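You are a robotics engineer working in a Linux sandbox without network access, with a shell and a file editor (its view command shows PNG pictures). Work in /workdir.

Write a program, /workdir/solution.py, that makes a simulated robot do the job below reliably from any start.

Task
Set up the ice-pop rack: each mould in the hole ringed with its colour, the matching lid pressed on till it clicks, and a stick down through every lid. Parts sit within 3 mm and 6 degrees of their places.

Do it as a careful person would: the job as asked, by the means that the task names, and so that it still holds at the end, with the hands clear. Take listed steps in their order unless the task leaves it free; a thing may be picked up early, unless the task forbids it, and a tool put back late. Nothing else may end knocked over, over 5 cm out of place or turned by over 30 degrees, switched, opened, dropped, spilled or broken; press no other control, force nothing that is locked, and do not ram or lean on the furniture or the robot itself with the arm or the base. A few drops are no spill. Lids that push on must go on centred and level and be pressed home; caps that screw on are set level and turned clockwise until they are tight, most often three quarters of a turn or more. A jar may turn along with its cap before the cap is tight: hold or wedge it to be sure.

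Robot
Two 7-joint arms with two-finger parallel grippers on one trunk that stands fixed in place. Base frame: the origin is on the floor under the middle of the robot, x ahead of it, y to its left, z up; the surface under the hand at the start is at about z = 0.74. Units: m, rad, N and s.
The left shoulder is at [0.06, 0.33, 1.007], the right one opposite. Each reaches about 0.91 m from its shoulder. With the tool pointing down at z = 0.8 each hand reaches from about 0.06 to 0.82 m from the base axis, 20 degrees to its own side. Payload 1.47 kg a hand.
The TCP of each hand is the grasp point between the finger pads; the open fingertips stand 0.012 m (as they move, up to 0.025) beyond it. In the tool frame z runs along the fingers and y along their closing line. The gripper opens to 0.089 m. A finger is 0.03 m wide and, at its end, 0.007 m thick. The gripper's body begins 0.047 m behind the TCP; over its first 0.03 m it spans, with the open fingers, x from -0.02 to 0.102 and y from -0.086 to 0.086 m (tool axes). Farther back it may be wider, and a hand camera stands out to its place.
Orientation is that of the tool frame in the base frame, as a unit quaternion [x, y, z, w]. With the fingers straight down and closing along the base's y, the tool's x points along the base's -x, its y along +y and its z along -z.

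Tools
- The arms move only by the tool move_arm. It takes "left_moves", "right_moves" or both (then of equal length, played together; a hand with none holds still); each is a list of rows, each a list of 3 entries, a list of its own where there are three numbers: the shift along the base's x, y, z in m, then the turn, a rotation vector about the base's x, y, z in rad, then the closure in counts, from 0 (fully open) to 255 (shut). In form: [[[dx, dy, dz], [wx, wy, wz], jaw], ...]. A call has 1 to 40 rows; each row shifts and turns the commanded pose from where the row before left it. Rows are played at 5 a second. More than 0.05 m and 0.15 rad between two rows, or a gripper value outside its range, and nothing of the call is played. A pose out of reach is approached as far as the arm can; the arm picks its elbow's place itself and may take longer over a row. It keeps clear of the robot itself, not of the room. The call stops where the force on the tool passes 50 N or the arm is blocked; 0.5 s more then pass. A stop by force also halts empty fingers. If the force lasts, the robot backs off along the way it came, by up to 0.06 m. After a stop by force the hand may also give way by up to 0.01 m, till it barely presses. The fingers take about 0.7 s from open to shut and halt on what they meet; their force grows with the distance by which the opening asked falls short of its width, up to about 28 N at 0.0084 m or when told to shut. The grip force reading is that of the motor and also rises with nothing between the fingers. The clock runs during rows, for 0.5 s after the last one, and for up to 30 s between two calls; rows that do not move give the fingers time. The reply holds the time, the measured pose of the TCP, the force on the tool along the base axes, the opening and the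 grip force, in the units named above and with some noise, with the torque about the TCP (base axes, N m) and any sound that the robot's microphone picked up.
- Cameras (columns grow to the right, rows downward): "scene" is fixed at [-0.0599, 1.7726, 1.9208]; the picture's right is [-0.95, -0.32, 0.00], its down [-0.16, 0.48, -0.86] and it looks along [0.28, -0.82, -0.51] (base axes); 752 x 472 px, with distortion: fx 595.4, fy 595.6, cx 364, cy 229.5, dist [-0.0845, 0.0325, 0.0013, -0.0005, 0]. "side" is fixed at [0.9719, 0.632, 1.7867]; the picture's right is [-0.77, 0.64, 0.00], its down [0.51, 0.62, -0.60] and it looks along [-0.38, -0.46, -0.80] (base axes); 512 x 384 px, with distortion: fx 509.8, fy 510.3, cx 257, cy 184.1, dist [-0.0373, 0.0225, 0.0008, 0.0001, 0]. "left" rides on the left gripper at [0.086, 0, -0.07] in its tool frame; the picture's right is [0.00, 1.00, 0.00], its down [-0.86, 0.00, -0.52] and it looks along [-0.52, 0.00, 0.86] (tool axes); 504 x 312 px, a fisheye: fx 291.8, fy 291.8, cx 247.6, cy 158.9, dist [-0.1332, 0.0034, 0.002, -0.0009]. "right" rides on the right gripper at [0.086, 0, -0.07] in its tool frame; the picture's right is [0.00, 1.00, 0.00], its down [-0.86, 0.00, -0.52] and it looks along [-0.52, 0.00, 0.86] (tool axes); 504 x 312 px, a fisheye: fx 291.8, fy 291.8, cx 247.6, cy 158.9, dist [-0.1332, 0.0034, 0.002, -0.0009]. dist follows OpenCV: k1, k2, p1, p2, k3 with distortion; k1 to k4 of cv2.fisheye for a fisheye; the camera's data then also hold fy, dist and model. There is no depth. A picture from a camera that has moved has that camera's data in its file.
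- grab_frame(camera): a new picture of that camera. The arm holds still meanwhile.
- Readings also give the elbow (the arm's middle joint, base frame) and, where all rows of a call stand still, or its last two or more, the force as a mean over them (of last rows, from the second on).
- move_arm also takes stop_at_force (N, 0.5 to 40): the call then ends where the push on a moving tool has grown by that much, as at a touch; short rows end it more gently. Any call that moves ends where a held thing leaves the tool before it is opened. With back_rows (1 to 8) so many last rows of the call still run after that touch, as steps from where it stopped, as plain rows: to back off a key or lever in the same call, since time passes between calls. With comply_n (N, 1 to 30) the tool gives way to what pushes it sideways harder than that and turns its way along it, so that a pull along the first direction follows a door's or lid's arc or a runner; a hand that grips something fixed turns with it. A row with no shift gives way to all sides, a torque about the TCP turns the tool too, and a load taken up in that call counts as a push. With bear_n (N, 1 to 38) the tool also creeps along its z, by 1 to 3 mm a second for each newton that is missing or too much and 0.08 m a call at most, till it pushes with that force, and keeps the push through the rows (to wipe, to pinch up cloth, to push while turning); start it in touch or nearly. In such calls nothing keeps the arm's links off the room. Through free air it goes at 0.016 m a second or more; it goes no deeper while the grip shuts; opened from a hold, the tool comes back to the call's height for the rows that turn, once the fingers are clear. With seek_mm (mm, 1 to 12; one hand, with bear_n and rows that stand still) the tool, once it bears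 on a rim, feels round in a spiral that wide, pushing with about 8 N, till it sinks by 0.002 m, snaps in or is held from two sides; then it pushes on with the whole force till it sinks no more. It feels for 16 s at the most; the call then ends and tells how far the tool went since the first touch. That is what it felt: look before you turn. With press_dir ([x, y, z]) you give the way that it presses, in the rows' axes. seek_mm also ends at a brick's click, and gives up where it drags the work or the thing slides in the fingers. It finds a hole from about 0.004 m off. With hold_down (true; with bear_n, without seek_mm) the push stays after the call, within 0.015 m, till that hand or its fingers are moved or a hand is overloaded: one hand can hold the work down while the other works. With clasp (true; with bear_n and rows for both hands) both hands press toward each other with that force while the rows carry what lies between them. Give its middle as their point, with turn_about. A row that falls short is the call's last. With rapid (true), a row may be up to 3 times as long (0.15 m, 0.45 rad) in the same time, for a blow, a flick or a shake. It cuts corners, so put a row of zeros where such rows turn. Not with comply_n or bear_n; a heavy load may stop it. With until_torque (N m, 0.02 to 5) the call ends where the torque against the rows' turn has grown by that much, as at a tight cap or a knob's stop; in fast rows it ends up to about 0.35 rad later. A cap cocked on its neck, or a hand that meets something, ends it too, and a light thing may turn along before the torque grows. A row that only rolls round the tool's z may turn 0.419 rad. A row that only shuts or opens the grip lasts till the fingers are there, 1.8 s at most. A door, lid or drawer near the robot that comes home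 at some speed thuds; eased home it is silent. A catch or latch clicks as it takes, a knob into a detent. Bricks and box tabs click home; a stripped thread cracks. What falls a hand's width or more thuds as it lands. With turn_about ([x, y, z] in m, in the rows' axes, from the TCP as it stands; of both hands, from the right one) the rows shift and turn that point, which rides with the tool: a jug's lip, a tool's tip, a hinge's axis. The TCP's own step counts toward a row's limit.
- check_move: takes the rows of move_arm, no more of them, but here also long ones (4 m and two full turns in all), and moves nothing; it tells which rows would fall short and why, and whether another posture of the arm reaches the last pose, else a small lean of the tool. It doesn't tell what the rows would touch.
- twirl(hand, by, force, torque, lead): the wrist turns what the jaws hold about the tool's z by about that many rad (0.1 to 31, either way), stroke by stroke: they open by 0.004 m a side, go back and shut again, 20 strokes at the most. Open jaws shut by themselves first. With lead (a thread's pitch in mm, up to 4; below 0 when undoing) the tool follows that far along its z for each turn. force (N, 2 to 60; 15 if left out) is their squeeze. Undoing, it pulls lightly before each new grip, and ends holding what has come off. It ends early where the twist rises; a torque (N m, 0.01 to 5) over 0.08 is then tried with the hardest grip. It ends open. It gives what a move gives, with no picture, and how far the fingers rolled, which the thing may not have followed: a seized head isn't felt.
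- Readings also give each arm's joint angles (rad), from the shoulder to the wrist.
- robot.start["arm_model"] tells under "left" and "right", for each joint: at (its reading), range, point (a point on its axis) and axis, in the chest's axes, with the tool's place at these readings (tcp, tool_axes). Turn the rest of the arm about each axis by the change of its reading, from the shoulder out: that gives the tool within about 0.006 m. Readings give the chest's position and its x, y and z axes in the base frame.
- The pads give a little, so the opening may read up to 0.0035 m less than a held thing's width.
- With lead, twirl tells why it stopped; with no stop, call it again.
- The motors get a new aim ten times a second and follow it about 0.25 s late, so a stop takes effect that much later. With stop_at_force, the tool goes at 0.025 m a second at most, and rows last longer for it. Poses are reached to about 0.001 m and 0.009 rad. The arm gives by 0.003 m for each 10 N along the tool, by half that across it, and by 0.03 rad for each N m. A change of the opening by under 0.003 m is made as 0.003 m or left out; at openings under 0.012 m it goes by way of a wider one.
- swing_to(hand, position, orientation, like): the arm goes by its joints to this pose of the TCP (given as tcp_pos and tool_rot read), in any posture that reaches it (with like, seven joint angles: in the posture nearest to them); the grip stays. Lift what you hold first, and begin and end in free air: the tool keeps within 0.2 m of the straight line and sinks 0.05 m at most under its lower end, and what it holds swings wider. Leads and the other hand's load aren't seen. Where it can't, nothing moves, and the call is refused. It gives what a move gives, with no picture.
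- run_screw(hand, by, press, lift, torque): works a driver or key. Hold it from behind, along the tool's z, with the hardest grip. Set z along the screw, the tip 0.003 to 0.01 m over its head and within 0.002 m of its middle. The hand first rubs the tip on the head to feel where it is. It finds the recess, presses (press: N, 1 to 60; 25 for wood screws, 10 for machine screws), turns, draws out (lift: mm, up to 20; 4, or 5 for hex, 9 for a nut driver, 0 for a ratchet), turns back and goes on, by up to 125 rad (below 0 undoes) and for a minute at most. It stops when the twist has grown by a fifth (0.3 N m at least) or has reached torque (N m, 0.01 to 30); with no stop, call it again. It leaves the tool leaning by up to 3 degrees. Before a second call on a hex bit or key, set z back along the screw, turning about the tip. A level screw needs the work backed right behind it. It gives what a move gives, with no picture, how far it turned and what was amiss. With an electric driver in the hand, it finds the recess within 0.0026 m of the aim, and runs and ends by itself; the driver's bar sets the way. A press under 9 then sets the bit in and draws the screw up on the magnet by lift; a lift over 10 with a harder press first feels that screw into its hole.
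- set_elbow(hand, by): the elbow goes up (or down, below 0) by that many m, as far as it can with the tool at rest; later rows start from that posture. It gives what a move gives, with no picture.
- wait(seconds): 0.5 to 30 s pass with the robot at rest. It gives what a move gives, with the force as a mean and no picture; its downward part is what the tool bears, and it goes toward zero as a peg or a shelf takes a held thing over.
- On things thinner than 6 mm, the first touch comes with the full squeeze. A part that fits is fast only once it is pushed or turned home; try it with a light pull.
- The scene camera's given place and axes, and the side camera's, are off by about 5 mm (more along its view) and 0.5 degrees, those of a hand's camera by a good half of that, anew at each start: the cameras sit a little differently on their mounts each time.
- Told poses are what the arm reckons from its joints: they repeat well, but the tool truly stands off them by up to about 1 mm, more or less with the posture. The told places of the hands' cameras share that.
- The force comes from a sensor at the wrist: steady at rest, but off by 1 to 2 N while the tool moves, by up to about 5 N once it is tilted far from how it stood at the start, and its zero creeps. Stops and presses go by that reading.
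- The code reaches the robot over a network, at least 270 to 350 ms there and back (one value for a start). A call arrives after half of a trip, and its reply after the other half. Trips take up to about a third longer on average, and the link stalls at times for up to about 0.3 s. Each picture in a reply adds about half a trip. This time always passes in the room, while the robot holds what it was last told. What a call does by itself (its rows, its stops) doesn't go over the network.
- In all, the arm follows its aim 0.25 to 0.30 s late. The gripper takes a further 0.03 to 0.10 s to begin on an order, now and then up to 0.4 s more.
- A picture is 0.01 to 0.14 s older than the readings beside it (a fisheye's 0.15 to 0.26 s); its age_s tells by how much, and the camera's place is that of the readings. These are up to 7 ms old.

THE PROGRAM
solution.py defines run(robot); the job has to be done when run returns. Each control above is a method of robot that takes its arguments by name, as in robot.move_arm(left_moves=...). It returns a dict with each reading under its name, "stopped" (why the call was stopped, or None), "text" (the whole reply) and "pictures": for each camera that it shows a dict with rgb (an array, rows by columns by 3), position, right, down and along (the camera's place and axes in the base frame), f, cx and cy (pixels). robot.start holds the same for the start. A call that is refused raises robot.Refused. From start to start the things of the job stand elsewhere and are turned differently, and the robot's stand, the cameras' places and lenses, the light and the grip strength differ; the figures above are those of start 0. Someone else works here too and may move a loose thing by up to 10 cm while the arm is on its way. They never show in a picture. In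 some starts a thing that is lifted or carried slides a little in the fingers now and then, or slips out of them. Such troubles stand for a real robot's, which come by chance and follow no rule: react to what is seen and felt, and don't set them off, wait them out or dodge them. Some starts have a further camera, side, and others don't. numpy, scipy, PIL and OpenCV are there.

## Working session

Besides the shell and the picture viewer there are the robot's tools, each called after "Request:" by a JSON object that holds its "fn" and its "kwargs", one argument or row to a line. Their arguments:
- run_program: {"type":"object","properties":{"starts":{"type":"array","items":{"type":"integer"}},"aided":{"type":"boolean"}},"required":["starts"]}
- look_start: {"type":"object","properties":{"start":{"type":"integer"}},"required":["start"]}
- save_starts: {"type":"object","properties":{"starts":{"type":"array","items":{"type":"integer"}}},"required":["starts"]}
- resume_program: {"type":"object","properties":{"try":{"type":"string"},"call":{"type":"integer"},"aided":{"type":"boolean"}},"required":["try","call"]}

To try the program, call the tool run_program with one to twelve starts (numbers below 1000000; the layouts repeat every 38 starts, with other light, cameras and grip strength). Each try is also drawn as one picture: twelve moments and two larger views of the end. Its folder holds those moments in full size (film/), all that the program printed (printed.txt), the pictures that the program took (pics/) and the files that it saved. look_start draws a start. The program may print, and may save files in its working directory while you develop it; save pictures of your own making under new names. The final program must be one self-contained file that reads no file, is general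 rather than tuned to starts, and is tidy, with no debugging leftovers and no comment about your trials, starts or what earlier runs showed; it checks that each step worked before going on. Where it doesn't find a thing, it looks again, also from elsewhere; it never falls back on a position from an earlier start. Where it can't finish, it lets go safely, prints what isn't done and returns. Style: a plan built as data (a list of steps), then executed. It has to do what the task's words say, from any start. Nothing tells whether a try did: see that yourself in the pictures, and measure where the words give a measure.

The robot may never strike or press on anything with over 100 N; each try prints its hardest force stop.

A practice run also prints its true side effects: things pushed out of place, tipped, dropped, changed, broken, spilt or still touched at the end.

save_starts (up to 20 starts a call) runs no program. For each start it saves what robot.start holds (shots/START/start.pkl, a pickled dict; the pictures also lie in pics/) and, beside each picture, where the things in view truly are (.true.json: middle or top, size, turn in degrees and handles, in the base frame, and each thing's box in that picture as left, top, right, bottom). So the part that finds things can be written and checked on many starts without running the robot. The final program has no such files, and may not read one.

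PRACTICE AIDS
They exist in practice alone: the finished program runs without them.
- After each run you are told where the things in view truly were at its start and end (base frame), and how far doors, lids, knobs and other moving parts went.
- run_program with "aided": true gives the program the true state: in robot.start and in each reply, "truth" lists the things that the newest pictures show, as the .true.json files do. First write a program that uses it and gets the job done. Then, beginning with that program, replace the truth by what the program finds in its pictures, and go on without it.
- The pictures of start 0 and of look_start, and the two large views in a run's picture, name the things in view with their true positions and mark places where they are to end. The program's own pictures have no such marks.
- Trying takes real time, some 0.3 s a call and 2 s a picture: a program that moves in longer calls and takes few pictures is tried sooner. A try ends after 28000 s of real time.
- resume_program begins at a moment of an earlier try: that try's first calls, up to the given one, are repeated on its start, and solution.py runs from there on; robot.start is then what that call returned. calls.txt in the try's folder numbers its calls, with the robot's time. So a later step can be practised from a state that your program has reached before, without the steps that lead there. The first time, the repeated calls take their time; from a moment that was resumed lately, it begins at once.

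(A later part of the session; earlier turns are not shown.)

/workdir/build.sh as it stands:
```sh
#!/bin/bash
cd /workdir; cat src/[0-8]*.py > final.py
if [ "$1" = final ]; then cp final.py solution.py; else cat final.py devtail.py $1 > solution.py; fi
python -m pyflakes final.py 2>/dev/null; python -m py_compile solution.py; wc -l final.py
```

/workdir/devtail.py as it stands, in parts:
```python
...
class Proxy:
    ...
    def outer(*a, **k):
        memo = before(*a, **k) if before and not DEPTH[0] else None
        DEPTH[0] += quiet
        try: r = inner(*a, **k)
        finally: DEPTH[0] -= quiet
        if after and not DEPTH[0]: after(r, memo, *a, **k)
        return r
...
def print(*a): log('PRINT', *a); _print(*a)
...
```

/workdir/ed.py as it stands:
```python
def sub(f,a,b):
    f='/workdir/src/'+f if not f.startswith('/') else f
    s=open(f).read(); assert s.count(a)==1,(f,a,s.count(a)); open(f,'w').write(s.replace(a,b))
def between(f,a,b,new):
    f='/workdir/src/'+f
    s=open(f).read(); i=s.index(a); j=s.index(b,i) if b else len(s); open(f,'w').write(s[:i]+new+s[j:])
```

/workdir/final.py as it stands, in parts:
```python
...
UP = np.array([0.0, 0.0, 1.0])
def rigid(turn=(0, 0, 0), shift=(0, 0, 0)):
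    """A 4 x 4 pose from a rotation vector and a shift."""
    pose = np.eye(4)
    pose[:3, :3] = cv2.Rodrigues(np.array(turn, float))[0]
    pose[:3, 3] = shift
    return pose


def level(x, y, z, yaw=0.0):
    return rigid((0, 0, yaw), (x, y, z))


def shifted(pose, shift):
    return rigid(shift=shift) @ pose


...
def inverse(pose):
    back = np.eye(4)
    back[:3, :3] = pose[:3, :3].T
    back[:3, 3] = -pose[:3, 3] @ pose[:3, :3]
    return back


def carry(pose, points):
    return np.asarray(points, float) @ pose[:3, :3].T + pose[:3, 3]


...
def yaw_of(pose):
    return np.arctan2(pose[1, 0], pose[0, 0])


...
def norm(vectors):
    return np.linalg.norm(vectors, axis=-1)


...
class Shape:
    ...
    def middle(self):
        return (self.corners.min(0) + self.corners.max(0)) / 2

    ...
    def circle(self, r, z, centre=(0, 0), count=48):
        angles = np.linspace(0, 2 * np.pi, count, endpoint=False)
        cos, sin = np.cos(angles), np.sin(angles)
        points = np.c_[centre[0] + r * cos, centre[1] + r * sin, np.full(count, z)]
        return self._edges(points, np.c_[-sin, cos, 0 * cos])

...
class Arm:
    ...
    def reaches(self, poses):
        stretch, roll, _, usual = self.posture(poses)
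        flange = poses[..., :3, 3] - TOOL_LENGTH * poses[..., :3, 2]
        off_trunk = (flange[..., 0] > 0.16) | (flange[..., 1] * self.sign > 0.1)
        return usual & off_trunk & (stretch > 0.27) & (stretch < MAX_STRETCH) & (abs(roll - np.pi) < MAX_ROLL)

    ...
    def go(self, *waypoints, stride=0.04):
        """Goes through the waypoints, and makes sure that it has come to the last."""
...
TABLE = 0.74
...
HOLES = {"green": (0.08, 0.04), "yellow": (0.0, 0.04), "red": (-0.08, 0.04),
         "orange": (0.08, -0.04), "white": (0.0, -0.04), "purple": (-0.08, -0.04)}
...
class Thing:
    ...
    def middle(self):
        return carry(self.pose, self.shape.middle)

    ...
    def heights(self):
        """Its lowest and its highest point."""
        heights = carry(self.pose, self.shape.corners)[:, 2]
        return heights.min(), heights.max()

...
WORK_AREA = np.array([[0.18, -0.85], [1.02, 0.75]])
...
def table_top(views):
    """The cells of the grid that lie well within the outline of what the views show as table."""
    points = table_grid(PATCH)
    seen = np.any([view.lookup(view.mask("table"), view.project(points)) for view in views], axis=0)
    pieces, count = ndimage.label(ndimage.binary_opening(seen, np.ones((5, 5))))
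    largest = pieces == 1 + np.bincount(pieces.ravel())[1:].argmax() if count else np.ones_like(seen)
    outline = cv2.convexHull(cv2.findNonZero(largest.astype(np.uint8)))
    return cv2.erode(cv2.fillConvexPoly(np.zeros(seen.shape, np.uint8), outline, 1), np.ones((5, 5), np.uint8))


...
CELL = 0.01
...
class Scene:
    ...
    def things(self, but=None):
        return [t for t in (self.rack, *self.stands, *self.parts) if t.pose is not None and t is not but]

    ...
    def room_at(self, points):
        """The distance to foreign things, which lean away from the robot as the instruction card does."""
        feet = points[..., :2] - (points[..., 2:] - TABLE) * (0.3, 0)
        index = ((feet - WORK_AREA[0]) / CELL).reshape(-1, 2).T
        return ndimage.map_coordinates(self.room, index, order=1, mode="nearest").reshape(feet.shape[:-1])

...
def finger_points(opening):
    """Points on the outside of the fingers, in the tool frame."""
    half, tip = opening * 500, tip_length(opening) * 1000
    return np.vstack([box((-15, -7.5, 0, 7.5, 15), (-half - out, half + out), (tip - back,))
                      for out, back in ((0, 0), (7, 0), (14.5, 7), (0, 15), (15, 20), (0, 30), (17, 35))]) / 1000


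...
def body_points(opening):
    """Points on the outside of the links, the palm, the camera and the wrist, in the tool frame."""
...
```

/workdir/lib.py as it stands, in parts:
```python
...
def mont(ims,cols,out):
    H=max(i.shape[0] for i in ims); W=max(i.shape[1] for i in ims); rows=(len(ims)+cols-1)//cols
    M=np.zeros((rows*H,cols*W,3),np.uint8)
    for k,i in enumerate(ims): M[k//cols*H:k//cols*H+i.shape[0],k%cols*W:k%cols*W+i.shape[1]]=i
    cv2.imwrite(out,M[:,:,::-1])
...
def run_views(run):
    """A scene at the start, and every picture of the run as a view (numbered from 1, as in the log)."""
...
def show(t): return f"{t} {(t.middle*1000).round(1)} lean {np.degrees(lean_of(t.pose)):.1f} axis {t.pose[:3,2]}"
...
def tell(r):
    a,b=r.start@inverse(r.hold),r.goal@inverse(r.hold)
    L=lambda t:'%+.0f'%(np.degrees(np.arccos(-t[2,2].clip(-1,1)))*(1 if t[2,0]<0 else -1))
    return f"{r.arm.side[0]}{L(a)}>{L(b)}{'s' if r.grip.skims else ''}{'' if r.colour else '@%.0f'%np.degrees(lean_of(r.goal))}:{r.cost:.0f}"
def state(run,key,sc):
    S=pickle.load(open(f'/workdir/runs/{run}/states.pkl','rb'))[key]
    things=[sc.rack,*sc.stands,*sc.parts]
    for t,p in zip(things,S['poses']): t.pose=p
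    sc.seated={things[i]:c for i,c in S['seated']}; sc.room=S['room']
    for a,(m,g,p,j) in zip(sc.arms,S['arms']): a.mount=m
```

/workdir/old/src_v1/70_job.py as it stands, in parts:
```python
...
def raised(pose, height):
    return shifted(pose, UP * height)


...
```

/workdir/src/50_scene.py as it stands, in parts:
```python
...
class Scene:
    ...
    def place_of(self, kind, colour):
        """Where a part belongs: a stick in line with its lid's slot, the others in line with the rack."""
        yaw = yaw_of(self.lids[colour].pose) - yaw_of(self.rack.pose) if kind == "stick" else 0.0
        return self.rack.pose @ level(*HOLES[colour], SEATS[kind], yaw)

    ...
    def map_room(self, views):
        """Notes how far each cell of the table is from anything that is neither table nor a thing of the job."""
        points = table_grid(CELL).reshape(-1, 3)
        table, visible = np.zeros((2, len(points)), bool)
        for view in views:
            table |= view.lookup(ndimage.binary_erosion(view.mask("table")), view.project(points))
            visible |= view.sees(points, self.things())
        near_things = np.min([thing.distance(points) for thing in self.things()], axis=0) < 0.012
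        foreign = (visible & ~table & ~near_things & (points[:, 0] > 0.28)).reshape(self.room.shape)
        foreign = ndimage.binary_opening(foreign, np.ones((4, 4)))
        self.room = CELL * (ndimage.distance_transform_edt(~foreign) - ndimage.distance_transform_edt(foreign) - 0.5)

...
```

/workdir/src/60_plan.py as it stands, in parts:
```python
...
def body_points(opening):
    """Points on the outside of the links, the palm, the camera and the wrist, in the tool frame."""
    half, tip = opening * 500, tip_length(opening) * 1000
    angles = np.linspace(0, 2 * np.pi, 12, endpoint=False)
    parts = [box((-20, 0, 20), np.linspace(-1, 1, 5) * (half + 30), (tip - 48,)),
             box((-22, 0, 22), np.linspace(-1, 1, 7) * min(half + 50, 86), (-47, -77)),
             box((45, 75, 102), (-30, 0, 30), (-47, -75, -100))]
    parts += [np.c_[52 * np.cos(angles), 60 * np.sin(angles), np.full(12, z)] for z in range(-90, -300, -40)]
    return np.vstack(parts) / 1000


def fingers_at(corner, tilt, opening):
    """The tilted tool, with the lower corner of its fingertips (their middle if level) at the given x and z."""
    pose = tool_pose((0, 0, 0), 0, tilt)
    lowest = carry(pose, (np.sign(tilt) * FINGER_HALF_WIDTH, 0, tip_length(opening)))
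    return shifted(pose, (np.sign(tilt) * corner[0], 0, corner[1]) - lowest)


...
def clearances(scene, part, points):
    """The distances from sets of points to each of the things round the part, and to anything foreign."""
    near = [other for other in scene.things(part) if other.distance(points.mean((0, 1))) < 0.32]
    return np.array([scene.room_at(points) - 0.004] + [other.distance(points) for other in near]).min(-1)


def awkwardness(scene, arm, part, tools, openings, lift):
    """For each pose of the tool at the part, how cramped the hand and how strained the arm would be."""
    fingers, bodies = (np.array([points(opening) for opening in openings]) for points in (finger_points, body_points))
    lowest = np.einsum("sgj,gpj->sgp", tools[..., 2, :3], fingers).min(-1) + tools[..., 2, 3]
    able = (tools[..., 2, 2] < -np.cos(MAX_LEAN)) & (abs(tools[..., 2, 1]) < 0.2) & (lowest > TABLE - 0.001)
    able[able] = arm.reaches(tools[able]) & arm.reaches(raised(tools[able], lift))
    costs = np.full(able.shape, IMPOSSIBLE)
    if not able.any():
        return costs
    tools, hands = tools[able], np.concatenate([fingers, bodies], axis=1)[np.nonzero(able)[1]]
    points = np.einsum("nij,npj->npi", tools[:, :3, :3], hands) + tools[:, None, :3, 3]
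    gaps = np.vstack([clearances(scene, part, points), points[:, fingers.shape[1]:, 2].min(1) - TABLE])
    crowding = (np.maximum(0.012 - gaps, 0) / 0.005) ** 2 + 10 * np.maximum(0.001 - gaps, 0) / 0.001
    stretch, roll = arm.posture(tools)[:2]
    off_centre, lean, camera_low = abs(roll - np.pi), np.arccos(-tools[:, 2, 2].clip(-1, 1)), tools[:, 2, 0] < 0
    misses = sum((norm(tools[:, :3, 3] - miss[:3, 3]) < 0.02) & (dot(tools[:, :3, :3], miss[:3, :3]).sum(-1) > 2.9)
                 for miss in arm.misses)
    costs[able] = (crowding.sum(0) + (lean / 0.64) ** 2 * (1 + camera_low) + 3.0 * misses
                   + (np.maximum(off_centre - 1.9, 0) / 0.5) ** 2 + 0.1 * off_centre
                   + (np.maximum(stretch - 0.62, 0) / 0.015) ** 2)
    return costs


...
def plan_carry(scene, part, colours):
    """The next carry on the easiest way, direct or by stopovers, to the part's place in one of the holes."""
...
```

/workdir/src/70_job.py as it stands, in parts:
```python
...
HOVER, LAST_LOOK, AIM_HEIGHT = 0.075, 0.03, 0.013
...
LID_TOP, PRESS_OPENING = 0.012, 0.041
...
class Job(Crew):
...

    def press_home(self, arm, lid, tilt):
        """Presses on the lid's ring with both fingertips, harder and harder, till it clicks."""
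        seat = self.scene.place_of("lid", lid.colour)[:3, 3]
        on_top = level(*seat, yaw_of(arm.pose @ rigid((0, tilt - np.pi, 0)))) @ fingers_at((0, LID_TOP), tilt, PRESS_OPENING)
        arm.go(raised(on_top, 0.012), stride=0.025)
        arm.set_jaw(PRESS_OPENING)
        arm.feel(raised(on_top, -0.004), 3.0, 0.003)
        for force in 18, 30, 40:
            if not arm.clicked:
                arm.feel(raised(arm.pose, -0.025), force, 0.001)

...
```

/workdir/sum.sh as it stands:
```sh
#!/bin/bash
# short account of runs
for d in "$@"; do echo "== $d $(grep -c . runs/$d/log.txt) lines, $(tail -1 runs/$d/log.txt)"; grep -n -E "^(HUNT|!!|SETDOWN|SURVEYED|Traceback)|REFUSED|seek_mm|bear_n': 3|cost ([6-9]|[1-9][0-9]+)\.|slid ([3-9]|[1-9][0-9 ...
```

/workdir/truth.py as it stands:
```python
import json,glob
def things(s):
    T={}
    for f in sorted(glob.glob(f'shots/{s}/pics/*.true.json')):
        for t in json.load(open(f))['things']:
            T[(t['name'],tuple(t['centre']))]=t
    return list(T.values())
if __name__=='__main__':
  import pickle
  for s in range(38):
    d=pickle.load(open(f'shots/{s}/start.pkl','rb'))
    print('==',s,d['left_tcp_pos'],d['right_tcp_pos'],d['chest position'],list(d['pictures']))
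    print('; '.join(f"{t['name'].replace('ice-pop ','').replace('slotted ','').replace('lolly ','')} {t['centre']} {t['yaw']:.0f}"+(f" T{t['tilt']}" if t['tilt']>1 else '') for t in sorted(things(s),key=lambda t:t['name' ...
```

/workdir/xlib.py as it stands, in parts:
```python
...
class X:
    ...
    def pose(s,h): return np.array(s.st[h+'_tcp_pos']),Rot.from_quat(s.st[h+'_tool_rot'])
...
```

```bash
cd /workdir && cat > t35.py <<'EOF'
from lib import *
run='030_start114'
sc,first,views=run_views(run); state(run,('lid','yellow'),sc)
for k in 38,48:
    v=views[k]
    for s in sc.sticks:
        top=carry(s.pose,(0,0,0.114)); top=top if top[2]>0.8 else s.pose[:3,3]
        loc=carry(inverse(v.tool),top)*1000
        if norm(loc)<170: print(k,loc)
    P=carry(v.tool,np.vstack([finger_points(0.068),body_points(0.068)])); print('room',sc.room_at(P).min())
mont([views[38].rgb,views[48].rgb,views[58].rgb],3,'v/a.png')
EOF
python t35.py
```

```text
38 [-85.63  71.42 -94.33]
38 [-68.42  42.62 -88.82]
38 [-51.2   13.82 -83.31]
room 0.023062384
48 [-85.68  70.53 -94.2 ]
48 [-68.53  41.7  -88.67]
48 [-51.37  12.86 -83.15]
room 0.022148948
```

```bash
cd /workdir && cat > t35.py <<'EOF'
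from lib import *
run='030_start114'
sc,first,views=run_views(run)
ims=[]
for key in ('lid','yellow'),('lid','white'):
    state(run,key,sc)
    im=np.dstack([np.clip(128+sc.room*2000,0,255)]*3).astype(np.uint8); im[sc.room<0,0]=200
    im=cv2.resize(im,None,fx=4,fy=4,interpolation=cv2.INTER_NEAREST)
    for t in sc.things():
        c=((t.middle[:2]-WORK_AREA[0])/CELL+0.5)*4; cv2.circle(im,(int(c[1]),int(c[0])),10 if t.kind!='stick' else 2,(0,0,255),1)
    ims.append(im)
    l=sc.lids['white']; print(show(l),sc.room_at(l.middle))
mont(ims+[v.rgb for v in views if v is not None and norm(v.tool[:2,3]-(0.7366,0.124))<0.02],2,'v/a.png')
EOF
python t35.py
```

```text
white lid [736.7 124.  749.4] lean 0.5 axis [-0.    0.01  1.  ] 0.062739275
white lid [736.6 124.1 749.9] lean 0.4 axis [-0.    0.01  1.  ] 0.049033944
```

View /workdir/v/a.png

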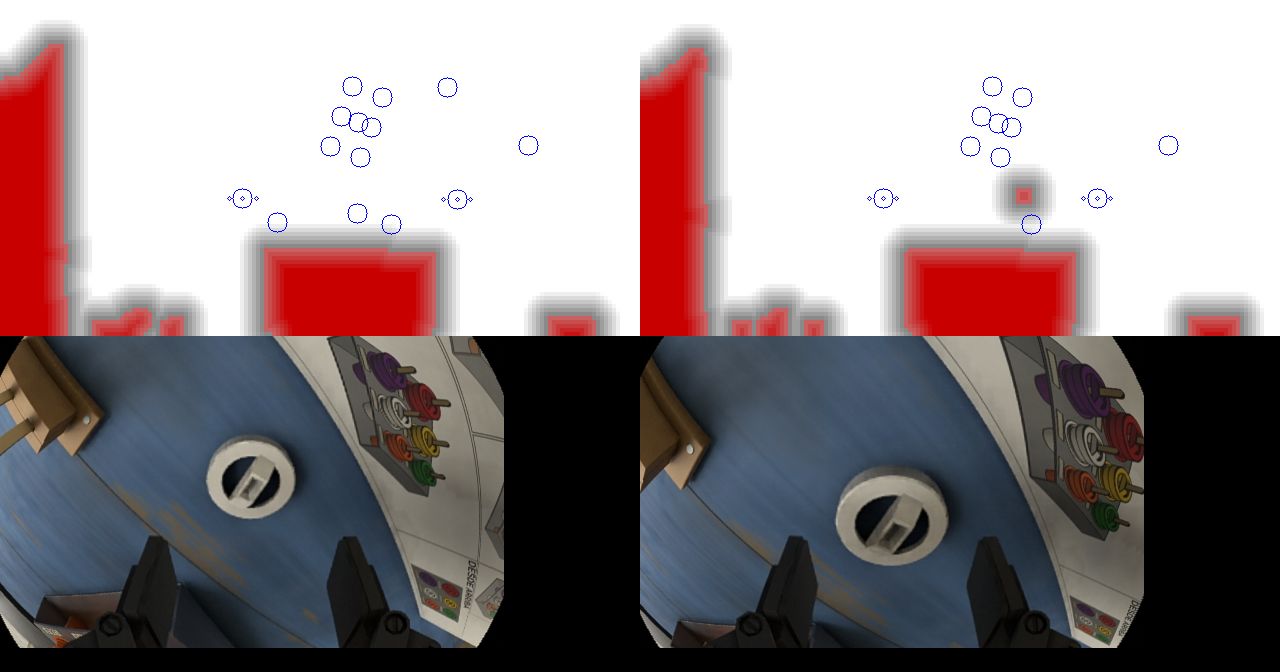

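```bash
cd /workdir && cat > e.py <<'EOF'
from ed import *
sub('50_scene.py','np.ones((4, 4))','np.ones((5, 5))')
sub('60_plan.py','for z in range(-90, -300, -40)]','for z in range(-80, -300, -40)]')
sub('60_plan.py','''def fingers_at(corner''','''def body_distance(points):
    """From points in the tool frame to the palm, the camera and the wrist; for things too thin for body_points."""
    x, y, z = np.moveaxis(points * 1000, -1, 0)
    solids = [(abs(x) - 22, abs(y) - 86, abs(z + 62) - 15), (abs(x - 62) - 40, abs(y) - 30, abs(z + 73) - 27),
              (np.hypot(x, y) - 56, z + 77)]
    return np.min([norm(np.maximum(np.stack(excess, -1), 0)) for excess in solids], axis=0) / 1000


def fingers_at(corner''')
sub('60_plan.py','''    gaps = np.vstack([clearances(scene, part, points), points[:, fingers.shape[1]:, 2].min(1) - TABLE])
''','''    gaps = np.vstack([clearances(scene, part, points), points[:, fingers.shape[1]:, 2].min(1) - TABLE])
    for stick in scene.things(part):
        if stick.kind == "stick" and stick.heights[1] > TABLE + 0.03:
            spine = carry(stick.pose, np.outer(np.linspace(0, 0.114, 5), UP))
            gaps = np.vstack([gaps, body_distance((spine - tools[:, None, :3, 3]) @ tools[:, :3, :3]).min(1) - 0.004])
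''')
between('70_job.py','    def press_home(self','        arm.go(raised(on_top, 0.012)','''    def press_home(self, arm, lid, tilt):
        """Presses on the lid's ring with both fingertips, harder and harder, till it clicks; upright if it can."""
        seat = level(*self.scene.place_of("lid", lid.colour)[:3, 3], yaw_of(arm.pose @ rigid((0, tilt - np.pi, 0))))
        poses = [seat @ fingers_at((0, LID_TOP), share * tilt, PRESS_OPENING) for share in (0, 0.5, 1)]
        on_top = next((pose for pose in poses if arm.reaches(raised(pose, HOVER))), poses[-1])
''')
EOF
python e.py; ./build.sh; cat > t35.py <<'EOF'
from lib import *
run='030_start114'
sc,first,views=run_views(run)
state(run,('lid','yellow'),sc)
for k in 38,48,58:
    v=views[k]; t=shifted(v.tool,(0,0,0.769-v.tool[2,3]))
    print(awkwardness(sc,sc.arms[1],sc.lids['yellow'],t[None,None],[0.068],0.05))
t=time.time(); r=plan_carry(sc,sc.lids['yellow'],['yellow']); print(tell(r),time.time()-t)
state(run,('stick','green'),sc)
for c in HOLES:
    t=time.time(); r=plan_carry(sc,sc.sticks[1],[c]); print(tell(r),time.time()-t)
EOF
python t35.py
```

```text
1964 final.py
[[61.1]]
[[61.56]]
[[62.53]]
r+0>-0:15 3.204430103302002
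r+0>-0:0 0.1867685317993164
r+0>-0:0 0.21497631072998047
r+0>-0:0 0.21394920349121094
r+0>-0:0 0.2099897861480713
r+0>-0:0 0.21726250648498535
r+0>-0:0 0.20731115341186523
```

Request:
{"fn": "run_program", "kwargs": {
  "starts": [104,112,115,116,117,118,119,120]
}}

```text
start 104: the program ran to its end; ended at 936 s after 410 calls; force stops 0; side effects: none; picture: runs/031_start104/film.png
truly, at the start (base frame, m): ice-pop rack middle [0.671, 0.035, 0.77], turned -118.0 degrees; red ice-pop mould middle [0.594, -0.244, 0.777], turned -120.0 degrees; lolly stick middle [0.722, 0.373, 0.807], turned -90.0 degrees; yellow ice-pop mould middle [0.725, 0.545, 0.777], turned 15.0 degrees; lolly stick middle [0.722, 0.339, 0.807], turned -90.0 degrees; green ice-pop mould middle [0.782, -0.253, 0.777], turned -55.0 degrees; lolly stick middle [0.722, 0.305, 0.807], turned -90.0 degrees; purple ice-pop mould middle [0.622, 0.376, 0.777], turned -108.0 degrees; lolly stick middle [0.722, -0.163, 0.807], turned -90.0 degrees; white ice-pop mould middle [0.735, -0.396, 0.777], turned 61.0 degrees; lolly stick middle [0.722, -0.197, 0.807], turned -90.0 degrees; orange ice-pop mould middle [0.493, 0.361, 0.777], turned -18.0 degrees; lolly stick middle [0.722, -0.231, 0.807], turned -90.0 degrees; red slotted lid middle [0.412, 0.073, 0.749], turned 18.0 degrees; yellow slotted lid middle [0.637, -0.385, 0.749], turned 131.0 degrees; green slotted lid middle [0.388, -0.052, 0.749], turned -140.0 degrees
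truly, at the end (base frame, m): ice-pop rack middle [0.671, 0.035, 0.77], turned -118.0 degrees; red ice-pop mould middle [0.751, 0.084, 0.787], turned -58.0 degrees; yellow ice-pop mould middle [0.711, 0.013, 0.787], turned 5.0 degrees; lolly stick middle [0.679, 0.123, 0.81], turned -117.0 degrees; green ice-pop mould middle [0.673, -0.056, 0.787], turned -31.0 degrees; lolly stick middle [0.641, 0.051, 0.81], turned 61.0 degrees; purple ice-pop mould middle [0.678, 0.123, 0.787], turned -123.0 degrees; lolly stick middle [0.673, -0.057, 0.81], turned -118.0 degrees; white ice-pop mould middle [0.641, 0.051, 0.787], turned 89.0 degrees; lolly stick middle [0.711, 0.012, 0.81], turned -119.0 degrees; orange ice-pop mould middle [0.603, -0.019, 0.787], turned -48.0 degrees; lolly stick middle [0.751, 0.084, 0.81], turned -118.0 degrees; red slotted lid middle [0.751, 0.084, 0.825], turned 62.0 degrees; yellow slotted lid middle [0.711, 0.013, 0.825], turned 61.0 degrees; green slotted lid middle [0.673, -0.056, 0.825], turned -117.0 degrees; purple slotted lid middle [0.678, 0.123, 0.825], turned 63.0 degrees

start 112: the program ran to its end; ended at 958 s after 411 calls; force stops 0; side effects: none; picture: runs/031_start112/film.png
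truly, at the start (base frame, m): ice-pop rack middle [0.616, 0.07, 0.77], turned -90.0 degrees; red ice-pop mould middle [0.551, -0.203, 0.777], turned 53.0 degrees; lolly stick middle [0.722, 0.373, 0.807], turned -90.0 degrees; yellow ice-pop mould middle [0.615, 0.281, 0.777], turned 37.0 degrees; lolly stick middle [0.722, 0.339, 0.807], turned -90.0 degrees; green ice-pop mould middle [0.395, -0.192, 0.777], turned -118.0 degrees; lolly stick middle [0.722, 0.305, 0.807], turned -90.0 degrees; purple ice-pop mould middle [0.719, 0.478, 0.777], turned 108.0 degrees; lolly stick middle [0.722, -0.163, 0.807], turned -90.0 degrees; white ice-pop mould middle [0.769, -0.211, 0.777], turned 176.0 degrees; lolly stick middle [0.722, -0.197, 0.807], turned -90.0 degrees; orange ice-pop mould middle [0.419, 0.093, 0.777], turned -62.0 degrees; lolly stick middle [0.722, -0.231, 0.807], turned -90.0 degrees; red slotted lid middle [0.916, 0.279, 0.749], turned -157.0 degrees; yellow slotted lid middle [0.619, -0.344, 0.749], turned 108.0 degrees; green slotted lid middle [0.747, 0.096, 0.749], turned -171.0 degrees
truly, at the end (base frame, m): ice-pop rack middle [0.616, 0.07, 0.77], turned -90.0 degrees; red ice-pop mould middle [0.662, 0.15, 0.787], turned 63.0 degrees; lolly stick middle [0.662, 0.071, 0.81], turned 90.0 degrees; yellow ice-pop mould middle [0.662, 0.07, 0.787], turned 12.0 degrees; lolly stick middle [0.582, 0.15, 0.81], turned 91.0 degrees; green ice-pop mould middle [0.662, -0.01, 0.787], turned -111.0 degrees; lolly stick middle [0.662, 0.149, 0.81], turned -90.0 degrees; purple ice-pop mould middle [0.582, 0.15, 0.787], turned 46.0 degrees; lolly stick middle [0.662, -0.009, 0.81], turned -89.0 degrees; white ice-pop mould middle [0.582, 0.07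, 0.787], turned -132.0 degrees; lolly stick middle [0.582, -0.01, 0.81], turned -89.0 degrees; orange ice-pop mould middle [0.582, -0.011, 0.787], turned -81.0 degrees; lolly stick middle [0.582, 0.07, 0.81], turned -89.0 degrees; red slotted lid middle [0.662, 0.15, 0.825], turned -90.0 degrees; yellow slotted lid middle [0.662, 0.07, 0.825], turned 90.0 degrees; green slotted lid middle [0.662, -0.01, 0.825], turned 90.0 degrees

start 115: the program ran to its end; ended at 1150 s after 479 calls; force stops 1, the hardest at 50 N; side effects: none; picture: runs/031_start115/film.png
truly, at the start (base frame, m): ice-pop rack middle [0.477, -0.033, 0.77], turned 88.0 degrees; red ice-pop mould middle [0.786, -0.406, 0.777], turned 149.0 degrees; lolly stick middle [0.672, 0.273, 0.807], turned -90.0 degrees; yellow ice-pop mould middle [0.463, 0.164, 0.777], turned -28.0 degrees; lolly stick middle [0.672, 0.239, 0.807], turned -90.0 degrees; green ice-pop mould middle [0.391, -0.426, 0.777], turned -10.0 degrees; lolly stick middle [0.672, 0.205, 0.807], turned -90.0 degrees; purple ice-pop mould middle [0.709, 0.087, 0.777], turned 73.0 degrees; lolly stick middle [0.672, -0.263, 0.807], turned -90.0 degrees; white ice-pop mould middle [0.58, -0.275, 0.777], turned -161.0 degrees; lolly stick middle [0.672, -0.297, 0.807], turned -90.0 degrees; orange ice-pop mould middle [0.75, 0.277, 0.777], turned -4.0 degrees; lolly stick middle [0.672, -0.331, 0.807], turned -90.0 degrees; red slotted lid middle [0.474, 0.269, 0.749], turned 138.0 degrees; yellow slotted lid middle [0.478, -0.242, 0.749], turned 162.0 degrees; green slotted lid middle [0.499, -0.38, 0.749], turned 83.0 degrees
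truly, at the end (base frame, m): ice-pop rack middle [0.477, -0.032, 0.77], turned 88.0 degrees; red ice-pop mould middle [0.428, -0.11, 0.787], turned -165.0 degrees; lolly stick middle [0.511, -0.034, 0.81], turned -85.0 degrees; yellow ice-pop mould middle [0.431, -0.03, 0.787], turned -22.0 degrees; lolly stick middle [0.429, -0.11, 0.81], turned -92.0 degrees; green ice-pop mould middle [0.433, 0.05, 0.787], turned 67.0 degrees; lolly stick middle [0.432, -0.03, 0.81], turned -90.0 degrees; purple ice-pop mould middle [0.508, -0.113, 0.787], turned 171.0 degrees; lolly stick middle [0.434, 0.05, 0.81], turned -91.0 degrees; white ice-pop mould middle [0.511, -0.033, 0.787], turned -153.0 degrees; lolly stick middle [0.514, 0.046, 0.81], turned -92.0 degrees; orange ice-pop mould middle [0.514, 0.046, 0.787], turned -26.0 degrees; lolly stick middle [0.508, -0.113, 0.81], turned 88.0 degrees; red slotted lid middle [0.428, -0.11, 0.825], turned 88.0 degrees; yellow slotted lid middle [0.431, -0.03, 0.825], turned -90.0 degrees; green slotted lid middle [0.433, 0.05, 0.825], turned 89.0 degrees
green mould: the green mould is not where it was; looking again
purple mould: the purple mould slipped out of the fingers; looking again

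start 116: the program ran to its end; ended at 1854 s after 724 calls; force stops 0; side effects: none; picture: runs/031_start116/film.png
truly, at the start (base frame, m): ice-pop rack middle [0.435, -0.07, 0.77], turned -106.0 degrees; red ice-pop mould middle [0.73, -0.314, 0.777], turned 34.0 degrees; lolly stick middle [0.672, 0.273, 0.807], turned -90.0 degrees; yellow ice-pop mould middle [0.647, 0.121, 0.777], turned 118.0 degrees; lolly stick middle [0.672, 0.239, 0.807], turned -90.0 degrees; green ice-pop mould middle [0.624, -0.29, 0.777], turned -113.0 degrees; lolly stick middle [0.672, 0.205, 0.807], turned -90.0 degrees; purple ice-pop mould middle [0.578, 0.243, 0.777], turned -38.0 degrees; lolly stick middle [0.672, -0.263, 0.807], turned -90.0 degrees; white ice-pop mould middle [0.403, -0.281, 0.777], turned 48.0 degrees; lolly stick middle [0.672, -0.297, 0.807], turned -90.0 degrees; orange ice-pop mould middle [0.584, 0.364, 0.777], turned 98.0 degrees; lolly stick middle [0.672, -0.331, 0.807], turned -90.0 degrees; red slotted lid middle [0.353, 0.181, 0.749], turned 30.0 degrees; yellow slotted lid middle [0.404, -0.483, 0.749], turned 72.0 degrees; green slotted lid middle [0.706, -0.163, 0.749], turned -98.0 degrees
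truly, at the end (base frame, m): ice-pop rack middle [0.435, -0.07, 0.77], turned -106.0 degrees; red ice-pop mould middle [0.501, -0.005, 0.787], turned 89.0 degrees; lolly stick middle [0.403, -0.06, 0.81], turned -96.0 degrees; yellow ice-pop mould middle [0.48, -0.082, 0.787], turned 58.0 degrees; lolly stick middle [0.382, -0.138, 0.81], turned -104.0 degrees; green ice-pop mould middle [0.457, -0.159, 0.787], turned -72.0 degrees; lolly stick middle [0.424, 0.016, 0.81], turned 76.0 degrees; purple ice-pop mould middle [0.424, 0.016, 0.787], turned -147.0 degrees; lolly stick middle [0.458, -0.159, 0.81], turned -105.0 degrees; white ice-pop mould middle [0.403, -0.06, 0.787], turned 64.0 degrees; lolly stick middle [0.48, -0.08, 0.81], turned -103.0 degrees; orange ice-pop mould middle [0.381, -0.138, 0.787], turned 44.0 degrees; lolly stick middle [0.501, -0.005, 0.81], turned 74.0 degrees; red slotted lid middle [0.501, -0.005, 0.825], turned 75.0 degrees; yellow slotted lid middle [0.48, -0.082, 0.825], turned 77.0 degrees; green slotted lid middle [0.457, -0.159, 0.825], turned -105.0 degrees
red mould: the red mould slipped out of the fingers; looking again
red mould: the fingers met something on their way to the red mould; looking again
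yellow lid: the fingers did not close on the yellow lid; looking again
white lid: the white lid slipped out of the fingers; looking again
white lid: the white lid is not where it was; looking again
white lid: the white lid is not where it was; looking again
green stick: the wood stick slipped out of the fingers; looking again

start 117: the program ran to its end; ended at 1013 s after 435 calls; force stops 0; side effects: none; picture: runs/031_start117/film.png
truly, at the start (base frame, m): ice-pop rack middle [0.534, -0.022, 0.77], turned 2.0 degrees; red ice-pop mould middle [0.537, -0.169, 0.777], turned 86.0 degrees; lolly stick middle [0.672, 0.273, 0.807], turned -90.0 degrees; yellow ice-pop mould middle [0.643, 0.139, 0.777], turned 112.0 degrees; lolly stick middle [0.672, 0.239, 0.807], turned -90.0 degrees; green ice-pop mould middle [0.302, -0.144, 0.777], turned -133.0 degrees; lolly stick middle [0.672, 0.205, 0.807], turned -90.0 degrees; purple ice-pop mould middle [0.538, 0.393, 0.777], turned -131.0 degrees; lolly stick middle [0.672, -0.263, 0.807], turned -90.0 degrees; white ice-pop mould middle [0.679, -0.207, 0.777], turned -42.0 degrees; lolly stick middle [0.672, -0.297, 0.807], turned -90.0 degrees; orange ice-pop mould middle [0.576, 0.305, 0.777], turned -21.0 degrees; lolly stick middle [0.672, -0.331, 0.807], turned -90.0 degrees; red slotted lid middle [0.393, 0.251, 0.749], turned -127.0 degrees; yellow slotted lid middle [0.404, -0.276, 0.749], turned 35.0 degrees; green slotted lid middle [0.621, -0.454, 0.749], turned -31.0 degrees
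truly, at the end (base frame, m): ice-pop rack middle [0.534, -0.022, 0.77], turned 2.0 degrees; red ice-pop mould middle [0.453, 0.02, 0.787], turned 97.0 degrees; lolly stick middle [0.456, -0.059, 0.81], turned 3.0 degrees; yellow ice-pop mould middle [0.532, 0.023, 0.787], turned 78.0 degrees; lolly stick middle [0.532, 0.024, 0.81], turned 1.0 degrees; green ice-pop mould middle [0.612, 0.027, 0.787], turned -97.0 degrees; lolly stick middle [0.612, 0.027, 0.81], turned 5.0 degrees; purple ice-pop mould middle [0.456, -0.059, 0.787], turned -178.0 degrees; lolly stick middle [0.453, 0.02, 0.81], turned -172.0 degrees; white ice-pop mould middle [0.536, -0.056, 0.787], turned -38.0 degrees; lolly stick middle [0.616, -0.053, 0.81], turned -177.0 degrees; orange ice-pop mould middle [0.616, -0.053, 0.787], turned -80.0 degrees; lolly stick middle [0.536, -0.056, 0.81], turned -178.0 degrees; red slotted lid middle [0.453, 0.02, 0.825], turned -172.0 degrees; yellow slotted lid middle [0.532, 0.023, 0.825], turned 1.0 degrees; green slotted lid middle [0.612, 0.027, 0.825], turned 5.0 degrees
yellow lid: the yellow lid is not where it was; looking again

start 118: the program ran to its end; ended at 1249 s after 511 calls; force stops 0; side effects: none; picture: runs/031_start118/film.png
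truly, at the start (base frame, m): ice-pop rack middle [0.458, -0.026, 0.77], turned 179.0 degrees; red ice-pop mould middle [0.697, -0.075, 0.777], turned -17.0 degrees; lolly stick middle [0.672, 0.273, 0.807], turned -90.0 degrees; yellow ice-pop mould middle [0.672, 0.006, 0.777], turned 3.0 degrees; lolly stick middle [0.672, 0.239, 0.807], turned -90.0 degrees; green ice-pop mould middle [0.603, -0.168, 0.777], turned 81.0 degrees; lolly stick middle [0.672, 0.205, 0.807], turned -90.0 degrees; purple ice-pop mould middle [0.55, 0.291, 0.777], turned 107.0 degrees; lolly stick middle [0.672, -0.263, 0.807], turned -90.0 degrees; white ice-pop mould middle [0.786, -0.283, 0.777], turned 29.0 degrees; lolly stick middle [0.672, -0.297, 0.807], turned -90.0 degrees; orange ice-pop mould middle [0.426, 0.259, 0.777], turned -103.0 degrees; lolly stick middle [0.672, -0.331, 0.807], turned -90.0 degrees; red slotted lid middle [0.616, 0.417, 0.749], turned 161.0 degrees; yellow slotted lid middle [0.347, -0.25, 0.749], turned 52.0 degrees; green slotted lid middle [0.555, -0.309, 0.749], turned 42.0 degrees
truly, at the end (base frame, m): ice-pop rack middle [0.458, -0.026, 0.77], turned 179.0 degrees; red ice-pop mould middle [0.538, -0.072, 0.787], turned -11.0 degrees; lolly stick middle [0.539, 0.007, 0.81], turned -1.0 degrees; yellow ice-pop mould middle [0.457, -0.071, 0.787], turned -17.0 degrees; lolly stick middle [0.458, 0.008, 0.81], turned -2.0 degrees; green ice-pop mould middle [0.378, -0.07, 0.787], turned 107.0 degrees; lolly stick middle [0.379, 0.009, 0.81], turned -2.0 degrees; purple ice-pop mould middle [0.539, 0.008, 0.787], turned 59.0 degrees; lolly stick middle [0.378, -0.07, 0.81], turned 178.0 degrees; white ice-pop mould middle [0.458,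 0.008, 0.787], turned 66.0 degrees; lolly stick middle [0.457, -0.071, 0.81], turned 178.0 degrees; orange ice-pop mould middle [0.379, 0.009, 0.787], turned -118.0 degrees; lolly stick middle [0.537, -0.072, 0.81], turned -1.0 degrees; red slotted lid middle [0.538, -0.072, 0.825], turned 0.0 degrees; yellow slotted lid middle [0.457, -0.071, 0.825], turned -2.0 degrees; green slotted lid middle [0.378, -0.07, 0.825], turned -2.0 degrees
red lid: the red lid is not where it was; looking again
purple stick: the wood stick slipped out of the fingers; looking again

start 119: the program ran to its end; ended at 1034 s after 436 calls; force stops 0; side effects: none; picture: runs/031_start119/film.png
truly, at the start (base frame, m): ice-pop rack middle [0.62, -0.06, 0.77], turned -94.0 degrees; red ice-pop mould middle [0.482, -0.224, 0.777], turned -97.0 degrees; lolly stick middle [0.722, 0.223, 0.807], turned -90.0 degrees; yellow ice-pop mould middle [0.787, 0.14, 0.777], turned 178.0 degrees; lolly stick middle [0.722, 0.189, 0.807], turned -90.0 degrees; green ice-pop mould middle [0.791, -0.273, 0.777], turned 3.0 degrees; lolly stick middle [0.722, 0.155, 0.807], turned -90.0 degrees; purple ice-pop mould middle [0.761, 0.3, 0.777], turned 89.0 degrees; lolly stick middle [0.722, -0.313, 0.807], turned -90.0 degrees; white ice-pop mould middle [0.775, -0.161, 0.777], turned 115.0 degrees; lolly stick middle [0.722, -0.347, 0.807], turned -90.0 degrees; orange ice-pop mould middle [0.779, 0.007, 0.777], turned -40.0 degrees; lolly stick middle [0.722, -0.381, 0.807], turned -90.0 degrees; red slotted lid middle [0.441, -0.097, 0.749], turned 10.0 degrees; yellow slotted lid middle [0.625, -0.349, 0.749], turned -29.0 degrees; green slotted lid middle [0.592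, -0.244, 0.749], turned -129.0 degrees
truly, at the end (base frame, m): ice-pop rack middle [0.62, -0.06, 0.77], turned -94.0 degrees; red ice-pop mould middle [0.672, 0.017, 0.787], turned -100.0 degrees; lolly stick middle [0.593, 0.023, 0.81], turned -94.0 degrees; yellow ice-pop mould middle [0.665, -0.064, 0.787], turned -176.0 degrees; lolly stick middle [0.586, -0.058, 0.81], turned -94.0 degrees; green ice-pop mould middle [0.66, -0.143, 0.787], turned 30.0 degrees; lolly stick middle [0.672, 0.017, 0.81], turned -95.0 degrees; purple ice-pop mould middle [0.592, 0.023, 0.787], turned 35.0 degrees; lolly stick middle [0.666, -0.063, 0.81], turned -92.0 degrees; white ice-pop mould middle [0.587, -0.058, 0.787], turned 142.0 degrees; lolly stick middle [0.58, -0.138, 0.81], turned 86.0 degrees; orange ice-pop mould middle [0.58, -0.138, 0.787], turned -72.0 degrees; lolly stick middle [0.66, -0.144, 0.81], turned 86.0 degrees; red slotted lid middle [0.672, 0.017, 0.825], turned 85.0 degrees; yellow slotted lid middle [0.665, -0.064, 0.825], turned 89.0 degrees; green slotted lid middle [0.66, -0.143, 0.825], turned -94.0 degrees
green mould: the green mould is not where it was; looking again

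start 120: the program ran to its end; ended at 1611 s after 625 calls; force stops 0; side effects: none; picture: runs/031_start120/film.png
truly, at the start (base frame, m): ice-pop rack middle [0.619, -0.05, 0.77], turned -169.0 degrees; red ice-pop mould middle [0.544, -0.512, 0.777], turned 23.0 degrees; lolly stick middle [0.672, 0.273, 0.807], turned -90.0 degrees; yellow ice-pop mould middle [0.397, 0.105, 0.777], turned 77.0 degrees; lolly stick middle [0.672, 0.239, 0.807], turned -90.0 degrees; green ice-pop mould middle [0.774, -0.303, 0.777], turned 92.0 degrees; lolly stick middle [0.672, 0.205, 0.807], turned -90.0 degrees; purple ice-pop mould middle [0.714, 0.258, 0.777], turned -98.0 degrees; lolly stick middle [0.672, -0.263, 0.807], turned -90.0 degrees; white ice-pop mould middle [0.288, -0.125, 0.777], turned -109.0 degrees; lolly stick middle [0.672, -0.297, 0.807], turned -90.0 degrees; orange ice-pop mould middle [0.311, 0.105, 0.777], turned -95.0 degrees; lolly stick middle [0.672, -0.331, 0.807], turned -90.0 degrees; red slotted lid middle [0.541, 0.322, 0.749], turned 99.0 degrees; yellow slotted lid middle [0.579, -0.207, 0.749], turned 107.0 degrees; green slotted lid middle [0.446, -0.237, 0.749], turned 165.0 degrees
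truly, at the end (base frame, m): ice-pop rack middle [0.619, -0.05, 0.77], turned -169.0 degrees; red ice-pop mould middle [0.706, -0.08, 0.787], turned 75.0 degrees; lolly stick middle [0.691, -0.001, 0.81], turned 11.0 degrees; yellow ice-pop mould middle [0.628, -0.095, 0.787], turned 55.0 degrees; lolly stick middle [0.612, -0.016, 0.81], turned 10.0 degrees; green ice-pop mould middle [0.548, -0.109, 0.787], turned 121.0 degrees; lolly stick middle [0.534, -0.031, 0.81], turned 11.0 degrees; purple ice-pop mould middle [0.691, -0.001, 0.787], turned -148.0 degrees; lolly stick middle [0.549, -0.109, 0.81], turned -169.0 degrees; white ice-pop mould middle [0.613, -0.016, 0.787], turned 22.0 degrees; lolly stick middle [0.628, -0.094, 0.81], turned -169.0 degrees; orange ice-pop mould middle [0.534, -0.031, 0.787], turned -132.0 degrees; lolly stick middle [0.706, -0.08, 0.81], turned -168.0 degrees; red slotted lid middle [0.706, -0.08, 0.825], turned 12.0 degrees; yellow slotted lid middle [0.628, -0.095, 0.825], turned -169.0 degrees; green slotted lid middle [0.548, -0.109, 0.825], turned -169.0 degrees
orange mould: the orange mould slipped out of the fingers; looking again
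white mould: the white mould slipped out of the fingers; looking again
white mould: the white mould slipped out of the fingers; looking again
white lid: the white lid lies otherwise than it seemed; looking again
```

```bash
cd /workdir; grep -c swin runs/031_*/log.txt; grep -n "swin" runs/031_*/log.txt | cut -c1-260 | head -8; W=140 N=14 ./sum.sh 031_start115 031_start116 031_start120 | grep -v seek_mm
```

```text
runs/031_start104/log.txt:1
runs/031_start112/log.txt:1
runs/031_start115/log.txt:0
runs/031_start116/log.txt:1
runs/031_start117/log.txt:0
runs/031_start118/log.txt:2
runs/031_start119/log.txt:0
runs/031_start120/log.txt:2
runs/031_start104/log.txt:5:  #4 t14.5 swin l n0 {'position': [0.5376, 0.1829, 1.0495], 'like': [0.2982152321530837, 0.3, 0.0, 1.721, 0.0, 1.367, -1.796], 'orientation': [-0.433965718062356, 0.9009288294336011, -0.0009999210093602673, 6.049026340320968e-16]} p
runs/031_start112/log.txt:5:  #4 t12.7 swin l n0 {'position': [0.5374, 0.1823, 1.0502], 'like': [0.29832324641581537, 0.3, 0.0, 1.723, 0.0, 1.36, -1.834], 'orientation': [-0.42709696201681596, 0.9042052778997699, 0.0, 0.001000227077322735]} p[ 537.   182.  105
runs/031_start116/log.txt:610:  #395 t1006.6 swin r n0 {'position': [0.4903, -0.5855, 1.0503], 'like': [-0.5358112379604637, 0.3, 0.0, 1.674, 0.0, 1.518, -0.229], 'orientation': [0.9983065271629832, 0.05801781420386074, -0.0030009214243376246, -0.0030009214243
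runs/031_start118/log.txt:708:  #481 swing_to REFUSED it found no way there; nothing moved
runs/031_start118/log.txt:727:  #496 t1222.4 swin r n0 {'position': [0.4873, -0.0702, 1.0491], 'like': [0.5474871704103349, 0.3, 0.0, 1.719, 0.0, 1.354, 1.005], 'orientation': [0.9653132950045937, -0.26108473574735647, -0.0020006493160716968, -0.00100032465803
runs/031_start120/log.txt:452:  #279 t799.1 swin r n0 {'position': [0.4898, -0.5854, 1.0501], 'like': [-0.5355369964616086, 0.3, 0.0, 1.712, 0.0, 1.382, 1.799], 'orientation': [-0.3020885249085979, 0.9532793517811051, 0.0, -0.0010002931288363688]} p[ 490.2 -58
runs/031_start120/log.txt:649:  #427 t1146.2 swin l n0 {'position': [0.5322, 0.1667, 1.0501], 'like': [0.3331254515757455, 0.3, 0.0, 1.724, 0.0, 1.351, 0.684], 'orientation': [0.9781208053796573, 0.20802569275968175, 0.0010001235228830853, 0.002000247045766177
== 031_start115 722 lines, cpu 127.177998316
51:SURVEYED missing [] seated 0 cpu 84
61:!! SETBACK the green mould is not where it was
97:HUNT green mould
107:SURVEYED missing [] seated 0 cpu 95
249:!! SETBACK the purple mould slipped out of the fingers
279:HUNT purple mould
293:SURVEYED missing [] seated 5 cpu 111
294:PICK purple mould [624.4 -78.7 763.9] yaw -67.8 lean 79.5 by right lean -35>+45 w 0.0466 cost 6.1 to purple
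490:    load purple lid slid 7.2 [ 509.5 -112.5  854.6] yaw -91.7 lean 0.9 
617:    load wood stick slid 3.0 [514.5  48.6 903.7] yaw -91.7 lean 1.8 
651:    load wood stick slid 3.4 [510.7 -32.5 905.8] yaw 93.4 lean 1.7 
== 031_start116 1090 lines, cpu 234.174844972
50:SURVEYED missing [] seated 0 cpu 85
114:!! SETBACK the red mould slipped out of the fingers
147:HUNT red mould
167:SURVEYED missing [] seated 2 cpu 110
168:PICK red mould [ 879.7 -515.8  763.4] yaw -57.2 lean 79.6 by right lean -55>-55 w 0.038 cost 9.0 to table @80
178:!! SETBACK the fingers met something on their way to the red mould
216:SURVEYED missing [] seated 2 cpu 115
217:PICK red mould [ 879.2 -515.3  763.6] yaw -57.2 lean 79.4 by right lean -47>-46 w 0.038 cost 9.4 to table @80
229:SETDOWN red mould
388:!! SETBACK the fingers did not close on the yellow lid
420:HUNT yellow lid
437:SURVEYED missing [] seated 7 cpu 137
== 031_start120 942 lines, cpu 236.72584400600002
49:HUNT purple mould
61:SURVEYED missing [] seated 0 cpu 108
153:!! SETBACK the orange mould slipped out of the fingers
185:HUNT orange mould
194:HUNT purple mould
208:SURVEYED missing [] seated 3 cpu 141
220:SETDOWN orange mould
269:!! SETBACK the white mould slipped out of the fingers
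300:HUNT white mould
309:HUNT purple mould
324:SURVEYED missing [] seated 4 cpu 179
336:SETDOWN white mould
338:!! SETBACK the white mould slipped out of the fingers
369:HUNT white mould
```

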